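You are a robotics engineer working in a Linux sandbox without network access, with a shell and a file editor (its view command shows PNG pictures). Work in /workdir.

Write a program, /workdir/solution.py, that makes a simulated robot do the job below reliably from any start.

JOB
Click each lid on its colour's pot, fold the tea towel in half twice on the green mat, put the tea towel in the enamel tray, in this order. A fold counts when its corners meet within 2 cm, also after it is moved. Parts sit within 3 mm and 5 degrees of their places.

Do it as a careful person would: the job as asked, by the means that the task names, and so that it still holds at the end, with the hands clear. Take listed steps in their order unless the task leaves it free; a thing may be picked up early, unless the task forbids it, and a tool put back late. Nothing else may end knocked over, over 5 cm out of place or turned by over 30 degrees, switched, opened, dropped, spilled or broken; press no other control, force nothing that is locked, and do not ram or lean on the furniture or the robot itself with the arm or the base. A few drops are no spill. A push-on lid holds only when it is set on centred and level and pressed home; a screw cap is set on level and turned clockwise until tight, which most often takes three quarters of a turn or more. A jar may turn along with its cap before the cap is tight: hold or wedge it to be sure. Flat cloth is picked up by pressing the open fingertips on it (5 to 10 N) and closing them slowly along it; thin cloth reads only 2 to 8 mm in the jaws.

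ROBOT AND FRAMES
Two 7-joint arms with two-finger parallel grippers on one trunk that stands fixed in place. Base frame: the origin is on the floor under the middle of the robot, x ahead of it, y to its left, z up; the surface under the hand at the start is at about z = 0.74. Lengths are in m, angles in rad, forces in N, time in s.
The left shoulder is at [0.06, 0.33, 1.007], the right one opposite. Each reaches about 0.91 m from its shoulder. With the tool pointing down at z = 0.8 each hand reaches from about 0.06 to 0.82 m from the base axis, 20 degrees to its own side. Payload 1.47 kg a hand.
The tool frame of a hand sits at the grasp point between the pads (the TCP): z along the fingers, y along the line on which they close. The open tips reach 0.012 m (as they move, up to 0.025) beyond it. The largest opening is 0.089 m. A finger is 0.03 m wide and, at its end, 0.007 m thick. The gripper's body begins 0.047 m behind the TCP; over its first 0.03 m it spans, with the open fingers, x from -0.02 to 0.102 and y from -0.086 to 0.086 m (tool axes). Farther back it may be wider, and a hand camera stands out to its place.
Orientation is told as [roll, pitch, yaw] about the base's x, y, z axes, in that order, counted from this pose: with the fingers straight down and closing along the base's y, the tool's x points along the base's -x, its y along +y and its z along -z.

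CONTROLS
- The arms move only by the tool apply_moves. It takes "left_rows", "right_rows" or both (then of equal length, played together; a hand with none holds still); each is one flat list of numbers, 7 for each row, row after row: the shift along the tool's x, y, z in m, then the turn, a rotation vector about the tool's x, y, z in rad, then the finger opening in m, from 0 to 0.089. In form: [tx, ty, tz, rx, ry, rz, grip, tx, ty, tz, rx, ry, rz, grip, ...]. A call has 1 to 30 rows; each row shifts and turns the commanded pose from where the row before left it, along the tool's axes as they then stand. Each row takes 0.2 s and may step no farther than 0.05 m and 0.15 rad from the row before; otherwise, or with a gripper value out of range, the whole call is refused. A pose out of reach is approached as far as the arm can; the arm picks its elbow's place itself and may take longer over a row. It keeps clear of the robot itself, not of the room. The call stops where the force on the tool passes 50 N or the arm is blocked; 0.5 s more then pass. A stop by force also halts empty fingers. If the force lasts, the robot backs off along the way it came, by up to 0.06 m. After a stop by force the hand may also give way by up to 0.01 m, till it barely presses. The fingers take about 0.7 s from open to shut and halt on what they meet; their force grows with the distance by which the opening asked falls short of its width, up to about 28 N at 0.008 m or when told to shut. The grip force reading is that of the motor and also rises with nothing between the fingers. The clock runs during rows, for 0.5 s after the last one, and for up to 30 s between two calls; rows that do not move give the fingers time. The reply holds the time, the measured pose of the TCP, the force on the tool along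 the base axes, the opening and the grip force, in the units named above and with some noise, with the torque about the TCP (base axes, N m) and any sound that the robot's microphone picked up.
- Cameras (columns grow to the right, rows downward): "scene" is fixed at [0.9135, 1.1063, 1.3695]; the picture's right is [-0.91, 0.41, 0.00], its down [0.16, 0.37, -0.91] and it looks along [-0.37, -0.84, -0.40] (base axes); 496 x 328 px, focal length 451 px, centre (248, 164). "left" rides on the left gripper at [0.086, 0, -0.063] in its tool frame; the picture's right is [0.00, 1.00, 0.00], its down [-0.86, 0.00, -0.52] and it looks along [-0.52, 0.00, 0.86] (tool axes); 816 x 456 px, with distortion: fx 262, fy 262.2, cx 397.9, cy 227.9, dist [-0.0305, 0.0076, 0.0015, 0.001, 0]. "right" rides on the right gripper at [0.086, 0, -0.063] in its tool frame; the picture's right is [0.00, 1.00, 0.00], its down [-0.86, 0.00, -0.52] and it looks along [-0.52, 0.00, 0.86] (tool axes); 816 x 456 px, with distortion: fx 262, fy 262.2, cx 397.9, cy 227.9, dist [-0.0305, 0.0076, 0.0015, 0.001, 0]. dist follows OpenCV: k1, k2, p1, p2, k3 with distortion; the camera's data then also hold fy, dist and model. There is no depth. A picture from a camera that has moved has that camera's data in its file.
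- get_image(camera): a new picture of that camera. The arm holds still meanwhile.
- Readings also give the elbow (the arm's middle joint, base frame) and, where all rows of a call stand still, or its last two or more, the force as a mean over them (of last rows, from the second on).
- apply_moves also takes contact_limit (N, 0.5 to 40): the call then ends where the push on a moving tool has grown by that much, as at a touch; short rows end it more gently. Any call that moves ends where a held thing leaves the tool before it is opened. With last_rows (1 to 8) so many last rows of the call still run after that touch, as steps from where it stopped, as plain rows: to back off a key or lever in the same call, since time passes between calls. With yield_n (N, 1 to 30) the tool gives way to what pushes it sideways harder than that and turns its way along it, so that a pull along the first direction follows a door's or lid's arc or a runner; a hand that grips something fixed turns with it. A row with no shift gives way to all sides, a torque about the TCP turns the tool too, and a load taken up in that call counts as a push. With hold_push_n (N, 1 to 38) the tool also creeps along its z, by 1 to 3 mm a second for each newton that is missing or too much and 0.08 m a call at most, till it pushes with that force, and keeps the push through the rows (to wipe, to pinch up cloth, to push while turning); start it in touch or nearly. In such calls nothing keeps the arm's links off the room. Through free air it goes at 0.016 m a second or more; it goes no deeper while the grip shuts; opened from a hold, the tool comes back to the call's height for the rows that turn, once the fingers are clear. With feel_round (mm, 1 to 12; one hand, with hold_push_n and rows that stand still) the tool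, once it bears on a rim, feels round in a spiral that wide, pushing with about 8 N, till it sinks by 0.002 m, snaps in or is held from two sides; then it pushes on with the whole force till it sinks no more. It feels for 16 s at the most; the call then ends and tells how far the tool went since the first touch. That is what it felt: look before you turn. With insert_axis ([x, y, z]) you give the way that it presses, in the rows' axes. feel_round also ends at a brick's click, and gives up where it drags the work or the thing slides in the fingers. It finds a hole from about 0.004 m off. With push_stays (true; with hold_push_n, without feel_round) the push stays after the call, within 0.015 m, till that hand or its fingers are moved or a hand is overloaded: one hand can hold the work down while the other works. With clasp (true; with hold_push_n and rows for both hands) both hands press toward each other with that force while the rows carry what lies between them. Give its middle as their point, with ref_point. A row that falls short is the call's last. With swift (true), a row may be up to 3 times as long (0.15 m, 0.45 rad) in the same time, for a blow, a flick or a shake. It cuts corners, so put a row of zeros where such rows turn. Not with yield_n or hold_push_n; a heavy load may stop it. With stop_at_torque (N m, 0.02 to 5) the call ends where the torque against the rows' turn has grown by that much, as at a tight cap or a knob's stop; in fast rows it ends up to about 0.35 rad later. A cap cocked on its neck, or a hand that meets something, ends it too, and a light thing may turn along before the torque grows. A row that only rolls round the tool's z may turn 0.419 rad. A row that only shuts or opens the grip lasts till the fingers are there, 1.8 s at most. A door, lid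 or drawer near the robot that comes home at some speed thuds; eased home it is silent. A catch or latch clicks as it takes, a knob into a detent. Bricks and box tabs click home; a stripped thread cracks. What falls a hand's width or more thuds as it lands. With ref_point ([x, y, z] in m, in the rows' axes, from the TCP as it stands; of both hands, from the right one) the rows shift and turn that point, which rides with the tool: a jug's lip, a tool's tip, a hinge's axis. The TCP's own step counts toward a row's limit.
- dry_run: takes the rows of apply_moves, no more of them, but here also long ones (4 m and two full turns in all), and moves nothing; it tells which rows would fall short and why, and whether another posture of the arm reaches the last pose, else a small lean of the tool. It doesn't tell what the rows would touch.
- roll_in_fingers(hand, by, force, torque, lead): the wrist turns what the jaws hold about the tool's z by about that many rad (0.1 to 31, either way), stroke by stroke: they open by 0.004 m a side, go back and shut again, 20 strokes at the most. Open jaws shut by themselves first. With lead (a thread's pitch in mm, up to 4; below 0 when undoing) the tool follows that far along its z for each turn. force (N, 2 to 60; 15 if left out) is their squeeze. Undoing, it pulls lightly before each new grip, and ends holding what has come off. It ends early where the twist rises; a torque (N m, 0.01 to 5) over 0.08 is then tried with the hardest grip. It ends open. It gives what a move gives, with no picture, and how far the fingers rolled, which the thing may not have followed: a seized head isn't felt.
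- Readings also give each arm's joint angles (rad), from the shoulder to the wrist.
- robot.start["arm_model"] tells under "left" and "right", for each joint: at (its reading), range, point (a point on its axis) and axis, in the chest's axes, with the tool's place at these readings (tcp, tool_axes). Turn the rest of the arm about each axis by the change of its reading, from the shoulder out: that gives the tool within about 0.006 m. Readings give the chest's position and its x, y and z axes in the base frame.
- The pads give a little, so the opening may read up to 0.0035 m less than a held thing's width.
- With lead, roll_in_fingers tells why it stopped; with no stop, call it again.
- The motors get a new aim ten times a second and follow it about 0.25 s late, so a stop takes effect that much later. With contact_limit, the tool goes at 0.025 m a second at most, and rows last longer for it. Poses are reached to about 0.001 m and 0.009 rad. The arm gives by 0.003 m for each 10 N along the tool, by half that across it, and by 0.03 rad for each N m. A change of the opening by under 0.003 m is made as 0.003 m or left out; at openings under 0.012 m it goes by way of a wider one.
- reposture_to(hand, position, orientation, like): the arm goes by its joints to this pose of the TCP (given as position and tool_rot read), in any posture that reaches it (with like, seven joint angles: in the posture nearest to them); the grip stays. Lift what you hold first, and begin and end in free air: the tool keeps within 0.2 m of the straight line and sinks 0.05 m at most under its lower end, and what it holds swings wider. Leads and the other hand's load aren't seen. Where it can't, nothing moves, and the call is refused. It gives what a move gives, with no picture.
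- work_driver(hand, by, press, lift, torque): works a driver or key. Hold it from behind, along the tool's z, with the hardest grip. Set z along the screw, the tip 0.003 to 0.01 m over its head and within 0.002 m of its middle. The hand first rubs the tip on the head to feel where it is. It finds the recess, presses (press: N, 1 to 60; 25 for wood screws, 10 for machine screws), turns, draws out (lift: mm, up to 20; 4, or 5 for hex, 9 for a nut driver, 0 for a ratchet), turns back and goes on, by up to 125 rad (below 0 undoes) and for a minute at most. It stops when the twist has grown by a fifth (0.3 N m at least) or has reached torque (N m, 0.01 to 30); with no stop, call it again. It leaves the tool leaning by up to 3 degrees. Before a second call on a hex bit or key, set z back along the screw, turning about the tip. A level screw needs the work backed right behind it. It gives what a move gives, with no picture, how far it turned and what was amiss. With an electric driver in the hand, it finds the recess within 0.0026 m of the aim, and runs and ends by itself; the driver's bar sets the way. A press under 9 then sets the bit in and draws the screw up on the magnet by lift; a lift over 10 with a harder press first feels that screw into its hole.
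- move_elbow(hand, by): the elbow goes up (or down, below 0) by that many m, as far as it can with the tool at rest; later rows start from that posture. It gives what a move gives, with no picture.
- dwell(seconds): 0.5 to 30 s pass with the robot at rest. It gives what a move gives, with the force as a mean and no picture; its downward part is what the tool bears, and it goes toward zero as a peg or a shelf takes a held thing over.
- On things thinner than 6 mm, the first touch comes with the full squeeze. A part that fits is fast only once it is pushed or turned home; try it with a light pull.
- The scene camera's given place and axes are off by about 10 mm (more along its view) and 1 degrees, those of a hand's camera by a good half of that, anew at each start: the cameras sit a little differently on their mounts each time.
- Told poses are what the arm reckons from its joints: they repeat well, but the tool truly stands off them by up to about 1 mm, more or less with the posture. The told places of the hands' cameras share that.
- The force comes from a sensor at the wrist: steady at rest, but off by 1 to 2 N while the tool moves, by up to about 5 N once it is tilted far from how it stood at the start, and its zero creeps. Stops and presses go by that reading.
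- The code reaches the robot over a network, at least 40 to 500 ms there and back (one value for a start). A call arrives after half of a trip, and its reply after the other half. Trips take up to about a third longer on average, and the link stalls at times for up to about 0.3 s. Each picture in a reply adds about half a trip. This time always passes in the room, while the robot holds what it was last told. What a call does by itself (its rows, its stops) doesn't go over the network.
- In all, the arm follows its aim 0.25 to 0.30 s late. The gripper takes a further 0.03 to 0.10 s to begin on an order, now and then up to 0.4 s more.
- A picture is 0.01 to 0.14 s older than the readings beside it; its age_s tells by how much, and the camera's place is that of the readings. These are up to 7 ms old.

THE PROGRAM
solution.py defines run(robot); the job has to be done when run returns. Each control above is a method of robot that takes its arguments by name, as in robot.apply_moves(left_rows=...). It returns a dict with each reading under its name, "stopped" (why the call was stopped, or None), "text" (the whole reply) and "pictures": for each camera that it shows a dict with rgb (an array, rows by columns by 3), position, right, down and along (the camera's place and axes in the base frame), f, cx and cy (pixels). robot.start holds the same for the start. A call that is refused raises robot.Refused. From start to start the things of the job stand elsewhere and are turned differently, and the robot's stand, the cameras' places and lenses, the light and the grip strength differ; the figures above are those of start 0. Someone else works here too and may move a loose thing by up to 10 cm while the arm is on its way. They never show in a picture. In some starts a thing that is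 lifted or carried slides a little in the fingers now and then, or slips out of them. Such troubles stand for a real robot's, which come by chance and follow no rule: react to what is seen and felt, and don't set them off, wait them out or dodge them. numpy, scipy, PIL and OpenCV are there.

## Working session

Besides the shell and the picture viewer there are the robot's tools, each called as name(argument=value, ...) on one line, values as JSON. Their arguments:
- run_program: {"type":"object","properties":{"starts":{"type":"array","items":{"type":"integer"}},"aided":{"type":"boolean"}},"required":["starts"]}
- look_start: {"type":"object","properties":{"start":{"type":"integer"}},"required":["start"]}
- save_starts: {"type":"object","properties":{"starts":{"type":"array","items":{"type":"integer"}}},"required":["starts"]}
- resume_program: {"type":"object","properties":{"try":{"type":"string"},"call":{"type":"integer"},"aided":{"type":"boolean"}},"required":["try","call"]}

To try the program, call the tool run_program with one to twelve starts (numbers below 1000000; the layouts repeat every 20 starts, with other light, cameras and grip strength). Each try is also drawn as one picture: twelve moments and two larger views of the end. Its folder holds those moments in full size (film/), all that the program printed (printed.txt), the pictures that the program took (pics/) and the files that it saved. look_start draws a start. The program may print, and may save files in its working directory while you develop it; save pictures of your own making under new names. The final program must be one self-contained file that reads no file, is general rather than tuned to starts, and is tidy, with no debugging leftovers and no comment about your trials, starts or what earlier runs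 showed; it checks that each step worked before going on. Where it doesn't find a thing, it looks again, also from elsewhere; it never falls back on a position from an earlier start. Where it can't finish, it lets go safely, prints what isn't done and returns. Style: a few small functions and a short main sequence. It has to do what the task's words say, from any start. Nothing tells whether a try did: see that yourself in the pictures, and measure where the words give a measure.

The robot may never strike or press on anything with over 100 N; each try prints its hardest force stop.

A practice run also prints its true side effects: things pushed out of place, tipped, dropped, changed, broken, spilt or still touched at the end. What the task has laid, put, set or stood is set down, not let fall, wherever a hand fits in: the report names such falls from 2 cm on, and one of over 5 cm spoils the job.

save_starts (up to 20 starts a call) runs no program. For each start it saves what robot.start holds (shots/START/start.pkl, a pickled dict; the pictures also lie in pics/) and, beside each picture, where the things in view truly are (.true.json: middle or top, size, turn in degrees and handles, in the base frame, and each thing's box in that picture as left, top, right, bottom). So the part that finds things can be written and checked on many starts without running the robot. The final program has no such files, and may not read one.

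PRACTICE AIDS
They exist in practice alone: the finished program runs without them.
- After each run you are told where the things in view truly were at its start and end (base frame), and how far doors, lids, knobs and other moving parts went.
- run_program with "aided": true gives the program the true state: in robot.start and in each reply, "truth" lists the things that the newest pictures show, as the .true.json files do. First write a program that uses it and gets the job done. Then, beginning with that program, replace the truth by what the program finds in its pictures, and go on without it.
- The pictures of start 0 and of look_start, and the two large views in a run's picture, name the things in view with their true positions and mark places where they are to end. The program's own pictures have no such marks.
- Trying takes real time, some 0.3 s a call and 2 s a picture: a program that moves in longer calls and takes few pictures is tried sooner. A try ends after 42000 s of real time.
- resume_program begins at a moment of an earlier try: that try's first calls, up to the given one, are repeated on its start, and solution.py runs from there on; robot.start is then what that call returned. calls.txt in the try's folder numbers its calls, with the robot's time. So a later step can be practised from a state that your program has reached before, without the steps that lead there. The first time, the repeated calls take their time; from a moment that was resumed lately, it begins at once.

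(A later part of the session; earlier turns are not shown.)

View /workdir/dev/v.png

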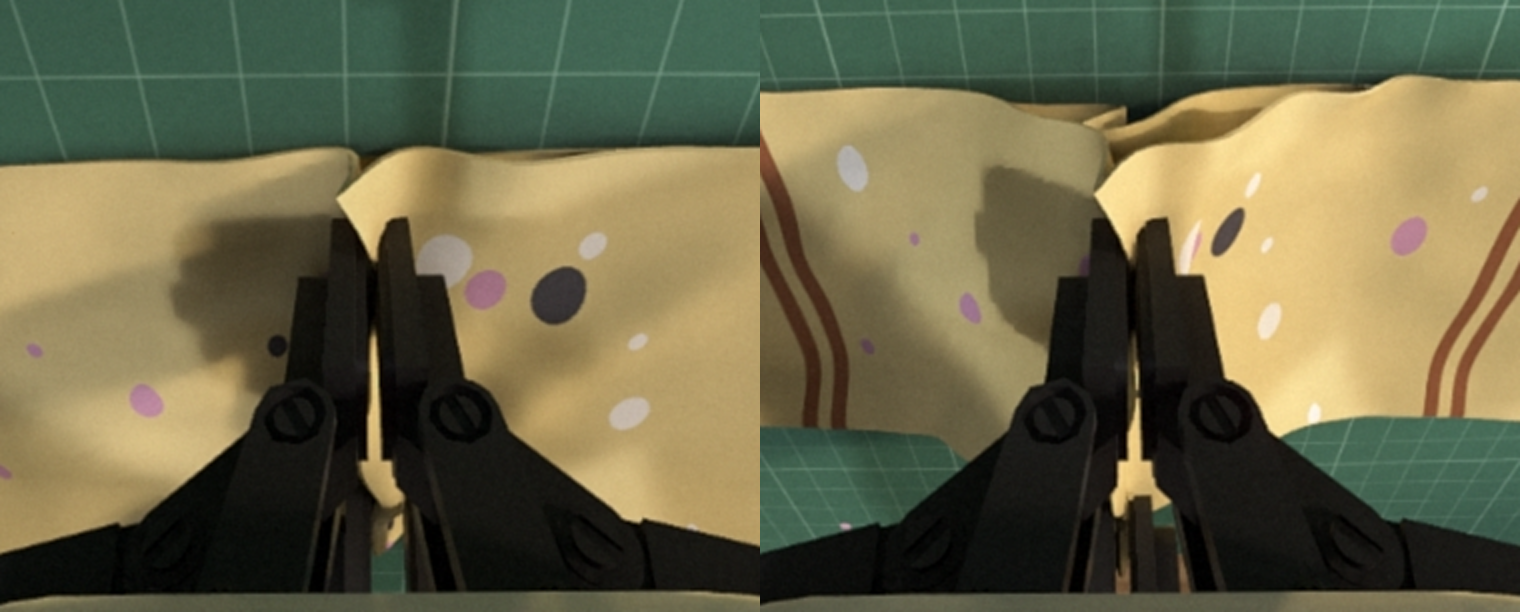

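```bash
cd /workdir; ls; ls src dev; cat src/0_head.py src/1_arms.py
```

```text
dev
pics
runs
shots
solution.py
src
start0
dev:
build.sh
cal0.py
crop.py
e1.py
e10.py
e2.py
e3.py
e4.py
e5.py
e6.py
e7.py
e8.py
e9.py
kin.py
lg.sh
lib0.py
lib1.py
lib2.py
lock
m_left.png
m_right.png
m_scene.png
m_towel.py
mk.sh
mont.py
rounds.py
sl.py
src_017
sum.sh
swap.py
t_cal.py
t_col.py
t_lid.py
t_pack.py
t_pair.py
t_tow.py
t_tow2.py
t_z.py
t_zoom.py
v.png
v.py
v1.png
v2.png
vis.py
vis2.py
vis3.py
wrap.py
x1.py
x_base.py
xmk.sh

src:
0_head.py
1_arms.py
2_sight.py
4_towel_sight.py
6_towel.py
"""Clicks the lids on their pots, folds the tea towel twice on the mat and lays it in the tray."""
from collections import namedtuple

import cv2
import numpy as np
from numpy.linalg import norm
from scipy.optimize import least_squares
from scipy.spatial.transform import Rotation as Rot

PI = np.pi
TABLE = 0.74
MAT_HALF = np.array([0.25, 0.32])
SIDE = {'left': 1, 'right': -1}
HANDS = tuple(SIDE)
OPEN = 0.089


class Unfinished(Exception):
    """A step that could not be done."""


def unit(v):
    v = np.asarray(v, float)
    return v / np.maximum(norm(v, axis=-1, keepdims=True), 1e-9)


def heading(v):
    return np.arctan2(v[1], v[0])


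def towards(angle):
    return np.array([np.cos(angle), np.sin(angle)])


def across(v):
    return np.array([-v[1], v[0]])


def bell(error, width):
    return np.exp(-(error / width) ** 2)


# ---------------------------------------------------------------- arms
# A pose is [x, y, z, yaw, lean x, lean y]; the lean swings the fingertips out from straight down.

def tool_axes(yaw, lean):
    turn = Rot.from_rotvec([lean[1], -lean[0], 0]) * Rot.from_rotvec([0, 0, yaw])
    return turn.as_matrix() @ np.diag([-1.0, 1.0, -1.0])


def from_shoulder(hand, xy):
    return np.asarray(xy[:2]) - [0.06, 0.33 * SIDE[hand]]


def needed_lean(hand, xy, z, way=None):
    """The least lean, outward or else along the line 'way', with which the hand reaches this point."""
    out = from_shoulder(hand, xy)
    way = unit(out) if way is None or abs(way @ unit(out)) < 0.4 else way * np.sign(way @ out)
    for lean in np.arange(0, 1.5, 0.02):
        axis = np.r_[way * np.sin(lean), -np.cos(lean)]
        wrist = np.r_[out, z - 1.007] - 0.247 * axis
        if np.hypot(norm(np.cross(wrist, axis)) - 0.076, wrist @ axis) < 0.635:
            break
    return way * lean


def at(hand, xy, z, yaw, lean=None):
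    """The pose whose fingertips stand where those of an upright tool at (xy, z) would."""
    lean = needed_lean(hand, xy, z) if lean is None else lean
    return np.r_[np.r_[xy[:2], z] - 0.024 * (tool_axes(yaw, lean)[:, 2] + [0, 0, 1]), yaw, lean]


def touching(hand, xy, z, yaw, onward=(0, 0)):
    """Like 'at', but with both fingertips level and their lowest edges on the spot, even farther onward."""
    lean = needed_lean(hand, xy + onward, z, towards(yaw))
    edge = 0.015 * lean / max(norm(lean), 0.1)
    return at(hand, xy + edge, z + 0.015 * np.sin(norm(lean)), yaw, lean)


def camera_over(xy, height, yaw, tip=0.35):
    """The pose that puts the hand's camera that high above a point of the table."""
    lean = -towards(yaw) * tip
    return np.r_[np.r_[xy, TABLE + height] - tool_axes(yaw, lean) @ [0.086, 0, -0.063], yaw, lean]


def yaw_closing_along(hand, angle, xy, later_turn=0.0):
    """The yaw that closes the jaws along this angle and leaves the wrist most room."""
    easiest = heading(from_shoulder(hand, xy)) / 2 + SIDE[hand] * PI - later_turn / 2
    return easiest + (angle - easiest) % PI - PI / 2


def row(a, b, grip):
    first, second = tool_axes(a[3], a[4:]), tool_axes(b[3], b[4:])
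    return [*(first.T @ (b[:3] - a[:3])), *Rot.from_matrix(first.T @ second).as_rotvec(), grip]


class Rig:
    """The robot, its latest readings and what is known of the cameras and the mat."""

    def __init__(self, robot):
        self.robot, self.last = robot, robot.start
        self.grip = {hand: OPEN for hand in HANDS}
        self.mount = {hand: np.zeros(6) for hand in HANDS}
        self.mat = None
        self.free_edge = -1     # the towel's edge that was laid down first: -1 near, 1 far

    def pose(self, hand):
        turn = Rot.from_euler('xyz', self.last[hand + '_tool_rot'])
        place, along = self.last[hand + '_position'], turn.apply([0, 0, -1])
        lean = unit(along[:2]) * np.arctan2(norm(along[:2]), -along[2])
        yaw = heading((Rot.from_rotvec([-lean[1], lean[0], 0]) * turn).apply([1, 0, 0]))
        wrist = heading(from_shoulder(hand, place)) + SIDE[hand] * (PI + self.last[hand + '_joint angles'][6])
        return np.r_[place, yaw + 2 * PI * np.round((wrist - yaw) / (2 * PI)), lean]

    def nudged(self, hand, x=0.0, y=0.0, z=0.0):
        """The pose that has the fingertips so far from where they are."""
        pose = self.pose(hand)
        place = pose[:3] + 0.024 * (tool_axes(pose[3], pose[4:])[:, 2] + [0, 0, 1]) + [x, y, z]
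        return at(hand, place, place[2], pose[3])

    def gap(self, hand):
        return self.last[hand + '_finger_gap']

    def holds(self, *hands):
        return all(self.grip[hand] == 0 and 0.001 < self.gap(hand) < 0.018 for hand in hands)

    def play(self, rows, **options):
        """Plays rows for one or both hands; tells whether all of them ran."""
        for k in range(0, max(map(len, rows.values())), 30):
            flat = {hand + '_rows': np.ravel(rows[hand][k:k + 30]).tolist() for hand in rows}
            self.last = self.robot.apply_moves(**flat, **options)
            if self.last['stopped']:
                return False
        return True

    def go(self, ways, grip=None, step=0.048, swift=False, **options):
        """Moves hands through poses ({hand: [pose, ...]}), in step with each other."""
        turn = 0.138
        if swift:
            step, turn, options = 0.12, 0.38, dict(options, swift=True)
        if grip is not None:
            self.grip.update(dict.fromkeys(ways, grip))
        paths = {hand: [self.pose(hand)] for hand in ways}
        for aims in zip(*ways.values()):
            legs = [aim - paths[hand][-1] for hand, aim in zip(ways, aims)]
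            count = int(max(max(norm(leg[:3]) / step, norm(leg[3:]) / turn) for leg in legs)) + 1
            for hand, aim in zip(ways, aims):
                paths[hand] += list(np.linspace(paths[hand][-1], aim, count + 1)[1:])
        rows = {hand: [row(a, b, self.grip[hand]) for a, b in zip(path, path[1:])] for hand, path in paths.items()}
        return self.play(rows, **options)

    def fingers(self, hands, gaps):
        self.grip.update(dict.fromkeys(hands, gaps[-1]))
        return self.play({hand: [[0] * 6 + [gap] for gap in gaps] for hand in hands})

    def view(self, hand):
        return View(self.robot.get_image(camera=hand)['pictures'][hand], self.mount[hand])
```

```bash
cd /workdir; cat src/6_towel.py; cat dev/x_base.py; cat dev/x1.py
```

```text
# ---------------------------------------------------------------- handling the towel

def near_line(rig):
    """The x on which the towel's near edge is laid."""
    return max(rig.mat[0] - MAT_HALF[0] + 0.02, 0.37)


def look_at_mat(rig):
    """Lifts both hands clear; gives the towel's outline and the view."""
    aims = {'left': at('left', rig.mat + [-0.1, 0.5], 1.02, PI),
            'right': camera_over([max(rig.mat[0] - 0.05, 0.46), rig.mat[1]], 0.5, -PI)}
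    rig.go({hand: [rig.nudged(hand, z=max(0, 0.9 - rig.pose(hand)[2])), aims[hand]] for hand in HANDS},
           grip=OPEN, swift=True)
    view = rig.view('right')
    return towel_outline(view, rig.mat, MAT_HALF + 0.1, TABLE + 0.003, rig.mat), view


def squeeze(rig, hands, opening, force):
    """Presses the open fingertips on the cloth and closes them slowly."""
    gaps = [opening, *np.arange(opening, 0.0135, -0.005), 0, 0, 0, 0]
    rig.grip.update(dict.fromkeys(hands, 0))
    rows = [[0.0002 * (-1) ** k, 0, 0, 0, 0, 0, gap] for k, gap in enumerate(gaps)]
    rig.play(dict.fromkeys(hands, rows), hold_push_n=force)


def widen(rig, outward, opening, force=6):
    """Presses the fingertips on the cloth and parts them: one stays, one strokes it {hand: outward}."""
    rows = {}
    for hand, way in outward.items():
        pose = rig.pose(hand)
        gaps = np.r_[[rig.grip[hand]] * 3, np.linspace(max(rig.grip[hand] + 0.005, 0.014), opening, 10), opening]
        path = np.c_[np.outer(gaps / 2, way), -0.0115 * (gaps / 0.085) ** 3] @ tool_axes(pose[3], pose[4:])
        path[1::2, 0] += 0.0002
        rows[hand] = np.c_[np.diff(path, axis=0), np.zeros((len(gaps) - 1, 3)), gaps[1:]]
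    rig.grip.update(dict.fromkeys(outward, opening))
    rig.play(rows, hold_push_n=force)
    rig.go({hand: [rig.pose(hand) + [0, 0, 0.04, 0, 0, 0]] for hand in outward})


def come_down(rig, poses, opening):
    rig.go({hand: [at(hand, pose, pose[2] + 0.06, pose[3])] for hand, pose in poses.items()}, grip=opening, swift=True)
    rig.go({hand: [pose] for hand, pose in poses.items()}, step=0.03)


def pinch(rig, spots, opening=0.045, force=7):
    """Pinches up the cloth at {hand: (xy, yaw)}; tells whether every hand got some."""
    come_down(rig, {hand: touching(hand, xy, TABLE + 0.03, yaw) for hand, (xy, yaw) in spots.items()}, opening)
    squeeze(rig, spots, opening, force)
    return rig.holds(*spots)


def smooth(rig, corners):
    """Pulls the creases out of corners {hand: (tip, inward, _)}, then strokes their tips flat."""
    outward = {hand: -inward for hand, (_, inward, _) in corners.items()}
    for inset, opening, tilt in ((0.028, 0.045, 0), (0.04, 0.014, 0.035)):
        poses = {}
        for hand, (tip, inward, _) in corners.items():
            yaw = yaw_closing_along(hand, heading(inward), tip)
            poses[hand] = touching(hand, tip + inset * inward, TABLE + 0.029, yaw, -0.035 * inward)
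            poses[hand][4:] -= tilt * inward
        come_down(rig, poses, opening)
        widen(rig, outward, 0.085)


def pinch_tips(rig, found, turn):
    """Pinches {hand: tip}, a little deeper after a miss; the wrists keep room for a later turn."""
    for inset in (0.024, 0.033):
        pinch(rig, {hand: (pinch_point(tip, inset), yaw_closing_along(hand, heading(tip.inward), tip.place, turn))
                    for hand, tip in found.items() if not rig.holds(hand)})
        if rig.holds(*found):
            return True
    return False


def pinch_middle(rig, xy, yaw):
    """Pinches up both layers of the doubled towel; any other hold is spread out again."""
    pinch(rig, {'right': (xy, yaw)}, 0.082, 10)
    rig.go({'right': [at('right', xy, TABLE + 0.07, yaw)]})
    if 0.0027 < rig.gap('right') < 0.0095:
        return True
    rig.go({'right': [touching('right', xy, TABLE + 0.031, yaw)]})
    widen(rig, {'right': np.zeros(2)}, 0.085)
    return False


def let_go(rig, hands, onward=(0, 0)):
    rig.fingers(hands, [0.015, 0.028])
    rig.go({hand: [rig.nudged(hand, *onward, 0.03)] for hand in hands}, step=0.015)


def put_down(rig):
    """Lowers whatever cloth is still held on to the mat and opens the hands."""
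    for hand in HANDS:
        pose = rig.pose(hand)
        if rig.holds(hand) and pose[2] > TABLE + 0.06:
            spot = [near_line(rig) + 0.1, rig.mat[1] + 0.12 * SIDE[hand]]
            rig.go({hand: [at(hand, spot, pose[2], pose[3]), at(hand, spot, TABLE + 0.045, pose[3])]})
    shut = [hand for hand in HANDS if rig.grip[hand] == 0]
    if shut:
        let_go(rig, shut)


def drag_out(rig, tip):
    """Lifts the towel by one tip, so that it falls open, and trails it along the mat."""
    turn = (PI / 2 - heading(tip.inward) + PI / 2) % PI - PI / 2
    if pinch_tips(rig, {'right': tip}, turn):
        x, y, yaw = near_line(rig) + 0.1, rig.mat[1], rig.pose('right')[3]
        lift = [rig.nudged('right', z=0.02), at('right', (tip.place + rig.mat) / 2, 1.05, yaw),
                at('right', (x + 0.04, y + 0.23), 1.31, yaw + turn)]
        path = ((x + 0.04, y + 0.23), 1.27), ((x, y - 0.24), 0.8), ((x, y - 0.27), 0.775)
        if rig.go({'right': lift}):
            rig.go({'right': [at('right', spot, z, yaw + turn) for spot, z in path]})
    put_down(rig)


def lay_out(rig, depth, slack, way):
    """Lifts what both hands hold, draws it taut and lays it on the mat, moving along x that way (1 or -1)."""
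    left, right = rig.pose('left'), rig.pose('right')
    span, turn = norm(left[:2] - right[:2]) - 0.012, PI / 2 - heading(left - right)
    yaw = {'left': left[3] + turn, 'right': right[3] + turn}

    def poses(*path):
        return {hand: [at(hand, (x, rig.mat[1] + 0.02 + SIDE[hand] * span / 2), z, yaw[hand]) for x, z in path]
                for hand in HANDS}

    near, closer = near_line(rig), 0.006 * unit(left - right)[:2]
    ways = poses((near + 0.05, TABLE + depth + 0.09))
    for hand in HANDS:
        ways[hand][:0] = [rig.nudged(hand, *(-SIDE[hand] * closer), height) for height in (0.015, 0.08)]
    if not rig.go(ways) or not rig.holds(*HANDS):
        return False
    rig.go({'right': [rig.nudged('right', y=-0.09)]}, step=0.005, contact_limit=2)
    span = rig.pose('left')[1] - rig.pose('right')[1] - slack
    if span > 0.43 and depth > SHORT / 2:
        depth -= 0.04
    farthest = 0.06 + np.sqrt(0.85 ** 2 - (rig.mat[1] - 0.11) ** 2)
    start, end = (near - 0.11, near + depth) if way > 0 else (min(near + depth + 0.135, farthest), near + 0.025)
    top = TABLE + depth + 0.035
    path = (start, top + 0.04), (start + 0.01 * way, top), (end - 0.04 * way, TABLE + 0.055), (end, TABLE + 0.034)
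    if not rig.holds(*HANDS) or not rig.go(poses(*path)) or not rig.holds(*HANDS):
        return False
    if way > 0:
        let_go(rig, HANDS, (0.025, 0))
    else:
        widen(rig, {hand: across(towards(yaw[hand])) * np.sign(np.sin(yaw[hand])) for hand in HANDS}, 0.055)
    rig.free_edge = -way
    return True


def trail(rig, hand, path):
    """Moves what the hand holds through [(xy, height, yaw), ...]; tells whether it is still held."""
    return rig.go({hand: [at(hand, xy, TABLE + height, yaw) for xy, height, yaw in path]}) and rig.holds(hand)


def free_edge(rig, sheet):
    return sheet.near if rig.free_edge < 0 else sheet.far


def lies_flat(rig, outline):
    sheet = as_sheet(outline)
    return (abs(sheet.length - LONG) < 0.015 and sheet.along[1] > 0.9 and sheet.widths.min() > SHORT - 0.035
            and fit_line(free_edge(rig, sheet))[2] < 0.005)


def smoothed(rig, outline):
    """Smooths the corners of the spread towel; gives its outline once they all lie square, else None."""
    due = sheet_corners(outline)
    for _ in range(3):
        for edge in (-1, 1):
            corners = {hand: due[hand, edge] for hand in HANDS if (hand, edge) in due}
            if corners:
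                smooth(rig, corners)
        outline, _ = look_at_mat(rig)
        if not len(outline) or not lies_flat(rig, outline):
            return None
        due = {key: corner for key, corner in sheet_corners(outline).items() if corner[2] > 0.009}
        if not due:
            return outline
    return None


def spread(rig, tangled):
    """Spreads the towel on the mat and gives its outline; a tangled one is first shaken out."""
    pair, turn_over = None, False
    for _ in range(12):
        outline, view = look_at_mat(rig)
        if not len(outline):
            continue
        if lies_flat(rig, outline) and not turn_over:
            outline, turn_over = smoothed(rig, outline), True
            if outline is not None:
                return outline
            continue
        found = tips(outline, view)
        pair = None if tangled or pair and area(outline) < 0.05 else best_pair(outline, found)
        if pair:
            neat = area(outline) > 0.095 and lies_beyond(outline, pair) and not turn_over
            if pinch_tips(rig, pair, PI / 2 - heading(pair['left'].place - pair['right'].place)):
                lay_out(rig, SHORT - 0.03, 0.01, -1 if neat else 1)
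            put_down(rig)
        else:
            drag_out(rig, max(found, key=lambda tip: tip.clean + 2 * norm(tip.place - outline.mean(0))
                              - 20 * max(norm(from_shoulder('right', pinch_point(tip))) - 0.71, 0)))
        tangled = turn_over = False
    raise Unfinished('the towel could not be spread out')


def fold_first(rig, outline):
    """Lifts the towel by the ends of its long middle line and lays it down doubled."""
    sheet = as_sheet(outline)
    middle = free_edge(rig, sheet) + rig.free_edge * across(sheet.along) * SHORT / 2
    turn = PI / 2 - heading(sheet.along)
    spots = {}
    for hand, end in zip(HANDS, (middle[-3:], middle[:3])):
        outward = SIDE[hand] * sheet.along
        xy = exit_point(outline, end.mean(0), outward) - 0.022 * outward
        spots[hand] = xy, yaw_closing_along(hand, heading(across(outward)), xy, turn)
    done = pinch(rig, spots) and lay_out(rig, SHORT / 2 - 0.01, 0.005, 1)
    put_down(rig)
    return done


def middle_line(outline):
    """Both ends (right, left) of the line that runs along the middle of a folded towel."""
    sheet = as_sheet(outline)
    middle, along, _ = fit_line((sheet.near + sheet.far) / 2)
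    return exit_point(outline, middle, -along), exit_point(outline, middle, along)


def fold_second(rig, outline, tray):
    """Lifts the doubled towel by its middle and lays it down doubled again, heading for the tray."""
    right, left = middle_line(outline)
    middle, turn = (right + left) / 2, PI / 2 - heading(left - right)
    yaw = yaw_closing_along('right', heading(left - right), middle, turn)
    if not pinch_middle(rig, middle, yaw):
        return None
    end = np.array([min(tray[0] - 0.01, 0.72), np.clip(0.04, rig.mat[1] + 0.2, rig.mat[1] + 0.28)])
    landing = (0.39, 0.25), (0.37, 0.232), (0.24, 0.185), (0.03, 0.055), (0, 0.034)
    path = [(middle, 0.1, yaw), (middle, 0.26, yaw)] + [(end - [0, back], height, yaw + turn) for back, height in landing]
    if not trail(rig, 'right', path):
        put_down(rig)
        return None
    let_go(rig, ['right'])
    return end


def carry(rig, fold, tray):
    """Takes the folded towel by its fold and draws it into the tray."""
    come_down(rig, {'left': touching('left', fold, TABLE + 0.033, PI)}, 0.05)
    rig.fingers(['left'], [0.04, 0.03, 0.02, 0.013, 0, 0])
    if not rig.holds('left') and not pinch(rig, {'left': (fold - [0, 0.003], PI)}, 0.055, 10):
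        return False
    steps = (-0.16, 0.1), (0.04, 0.1), (0.085, 0.065), (0.11, 0.047)
    if not trail(rig, 'left', [(fold + [0, 0.01], 0.06, PI)] + [(tray + [0, y], height, PI) for y, height in steps]):
        return False
    let_go(rig, ['left'])
    return True


import re as _re, os as _os
def boot(robot, rundir):
    L = open('/workdir/runs/%s/log.txt' % rundir).read(); x = np.array(_re.findall(r'\nmat \[([^\]]*)\]', L)[-1].split(), float)
    rig = Rig(robot); rig.mount = {'left': x[:6], 'right': x[6:12]}; rig.mat = x[12:14]
    for h in HANDS: rig.grip[h] = 0 if rig.gap(h) < 0.013 else rig.gap(h)
    return rig
def corners(rig, tag, hand='right'):
    T = [x for x in rig.last.get('truth') or [] if x['name'] == 'tea towel']
    if T:
        C = np.array(T[0]['own_corners']); p = rig.pose(hand)
        log('C', tag, np.round(1e3 * (C - [p[0], p[1], 0.74])).astype(int).tolist(), 'max', int(1e3 * max(norm(a - b) for a in C for b in C)))
def variant(n):
    for k in range(n):
        try: _os.mkdir('/workdir/dev/lock/%d' % k); return k
        except FileExistsError: pass
    return n - 1
def wait(rig, hand, n=5):
    rig.play({hand: [[0] * 6 + [rig.grip[hand]]] * n})
def true_corners(rig):
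    return np.array([x for x in rig.last['truth'] if x['name'] == 'tea towel'][0]['own_corners'])
def narrow(rig, hand, start, end, force, bias=np.zeros(2), n=8):
    pose = rig.pose(hand)
    gaps = np.r_[[start] * 3, np.linspace(start, end, n + 1)[1:], end]
    path = np.c_[np.outer(gaps / 2, bias), -0.0115 * (gaps / 0.085) ** 3] @ tool_axes(pose[3], pose[4:])
    path[1::2, 0] += 0.0002
    rig.grip[hand] = end
    rig.play({hand: np.c_[np.diff(path, axis=0), np.zeros((len(gaps) - 1, 3)), gaps[1:]]}, hold_push_n=force)
def square_up(rig, hand, tip, inward, depth, ends, floor=TABLE, force=4):
    yaw = yaw_closing_along(hand, heading(across(inward)), tip)
    come_down(rig, {hand: touching(hand, tip + (depth - 0.015) * inward, floor + 0.018, yaw)}, 0.085)
    gap = 0.085
    for end in ends:
        narrow(rig, hand, gap, end, force, n=max(2, int((gap - end) / 0.005))); gap = end; corners(rig, 'narrowed %.3f' % end, hand)
    rig.go({hand: [rig.pose(hand) + [0, 0, 0.002, 0, 0, 0], rig.pose(hand) + [0, 0, 0.05, 0, 0, 0]]}, grip=gap + 0.008)
    corners(rig, 'squared', hand)
def slide(rig, hand, xy, yaw, shift, floor=TABLE, force=4, opening=0.06):
    come_down(rig, {hand: touching(hand, xy, floor + 0.03, yaw)}, opening)
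    pose = rig.pose(hand); n = int(norm(shift) / 0.003) + 1
    step = np.r_[shift / n, 0] @ tool_axes(pose[3], pose[4:])
    rig.play({hand: [[0.0002 * (-1) ** k, 0, 0, 0, 0, 0, opening] for k in range(4)] + [[*step, 0, 0, 0, opening]] * n}, hold_push_n=force)
    corners(rig, 'slid', hand)
    rig.go({hand: [rig.pose(hand) + [0, 0, 0.05, 0, 0, 0]]}); corners(rig, 'lifted', hand)
def fence(rig, hand, edge, inward, ends, floor=TABLE, force=5):
    """edge: point on the protruding end; the outer finger lands on it, the inner one stays."""
    yaw = yaw_closing_along(hand, heading(inward), edge)
    come_down(rig, {hand: touching(hand, edge + (0.0425 + 0.004) * inward, floor + 0.021, yaw)}, 0.085)
    gap = 0.085
    for end in ends:
        narrow(rig, hand, gap, end, force, bias=-inward, n=max(2, int((gap - end) / 0.005))); gap = end; corners(rig, 'fence %.3f' % end, hand)
    rig.go({hand: [rig.pose(hand) + [0, 0, 0.05, 0, 0, 0]]}, step=0.02)
    corners(rig, 'fenced', hand)
def park(rig, hand):
    rig.go({hand: [at(hand, (0.35, 0.47 * SIDE[hand]), 1.05, SIDE[hand] * PI)]}, swift=True)
def sweep(rig, hand, outward, gaps, force):
    """Pressed finger move; the finger on the outward side moves, the other stays."""
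    pose, gaps = rig.pose(hand), np.asarray(gaps, float)
    real = np.maximum(gaps, 0.005)
    path = np.c_[np.outer(real / 2, outward), -0.0115 * (real / 0.085) ** 3] @ tool_axes(pose[3], pose[4:])
    path[1::2, 0] += 0.0002
    rig.grip[hand] = gaps[-1]
    rig.play({hand: np.c_[np.diff(path, axis=0), np.zeros((len(gaps) - 1, 3)), gaps[1:]]}, hold_push_n=force)
def grab_end(rig, hand, edge, outward, floor, depth=0.06, force=7):
    opening = depth + 0.008
    yaw = yaw_closing_along(hand, heading(outward), edge)
    come_down(rig, {hand: touching(hand, edge + (opening / 2 - depth) * outward, floor + 0.029, yaw)}, opening)
    sweep(rig, hand, outward, [opening] * 4 + list(np.linspace(opening, 0.014, 11)[1:]) + [0] * 4, force)
    return yaw
def drop_end(rig, hand, outward, opening=0.075, force=6):
    sweep(rig, hand, outward, [0] * 4 + list(np.linspace(0.014, opening, 10)) + [opening], force)
    corners(rig, 'stroked', hand)
    rig.go({hand: [rig.pose(hand) + [0, 0, 0.04, 0, 0, 0]]})
def pair(centre, way, span, z, leans):
    """way: heading of the strip; left takes the near side"""
    side = across(towards(way)); out = {}
    for hand, lean in zip(HANDS, leans):
        s = SIDE[hand] * side
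        out[hand] = at(hand, centre + s * (span / 2 - 0.015), z + 0.015 * np.sin(lean), way - PI / 2 - (PI if hand == 'right' else 0), -s * lean)
    return out
def both(rig, *poses, **kw):
    return rig.go({h: [p[h] for p in poses] for h in HANDS}, **kw)
def run(robot):
    rig = boot(robot, '017_start17')
    view = rig.view('right'); outline = towel_outline(view, rig.mat, MAT_HALF + 0.1, TABLE + 0.003, rig.mat)
    right, left = middle_line(outline); way = heading(left - right); W = (right + left) / 2 - 0.0165 * towards(way); log(W, way)
    L, S, O = (0.0, 0.42), 0.124, 0.051
    both(rig, pair(W, way - 0.4, 0.3, 0.92, L), pair(W, way, S, 0.82, L), swift=True, grip=O)
    both(rig, pair(W, way, S, 0.769, L), step=0.03)
    squeeze(rig, HANDS, O, 8); corners(rig, 'pinched')
    rig.fingers(HANDS, [0, 0]); rig.view('left')
    both(rig, pair(W, way, S, 0.83, L)); corners(rig, 'lifted'); rig.view('left')
    S -= 0.004
    lay = way - 0.45; d = towards(lay); E = np.array([0.52, rig.mat[1] + 0.2]); M = (0.25, 0.42)
    both(rig, pair(W, way - 0.15, S, 0.9, M), pair(W, lay, S, 1.02, M), pair(E - 0.29 * d, lay, S, 1.02, M)); corners(rig, 'hang')
    C = true_corners(rig)
    if norm(C[0] - C[3]) > 0.028 or norm(C[1] - C[2]) > 0.028: return
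    L = (0.2, 0.25)
    both(rig, *[pair(E - b * d, lay, S, TABLE + h, l) for b, h, l in ((0.28, 0.245, M), (0.04, 0.055, L), (0, 0.037, L))]); corners(rig, 'land')
    rig.fingers(HANDS, [0.028])
    both(rig, pair(E + 0.02 * d, lay, S, 0.8, L), step=0.015); corners(rig, 'released')
    both(rig, pair(E, lay, 0.35, 0.92, L), swift=True)
    rig.go({'left': [at('left', (0.35, 0.3), 1.0, PI / 2)], 'right': [camera_over(E - 0.1 * d, 0.3, -PI)]}, swift=True, grip=OPEN); rig.view('right')
```

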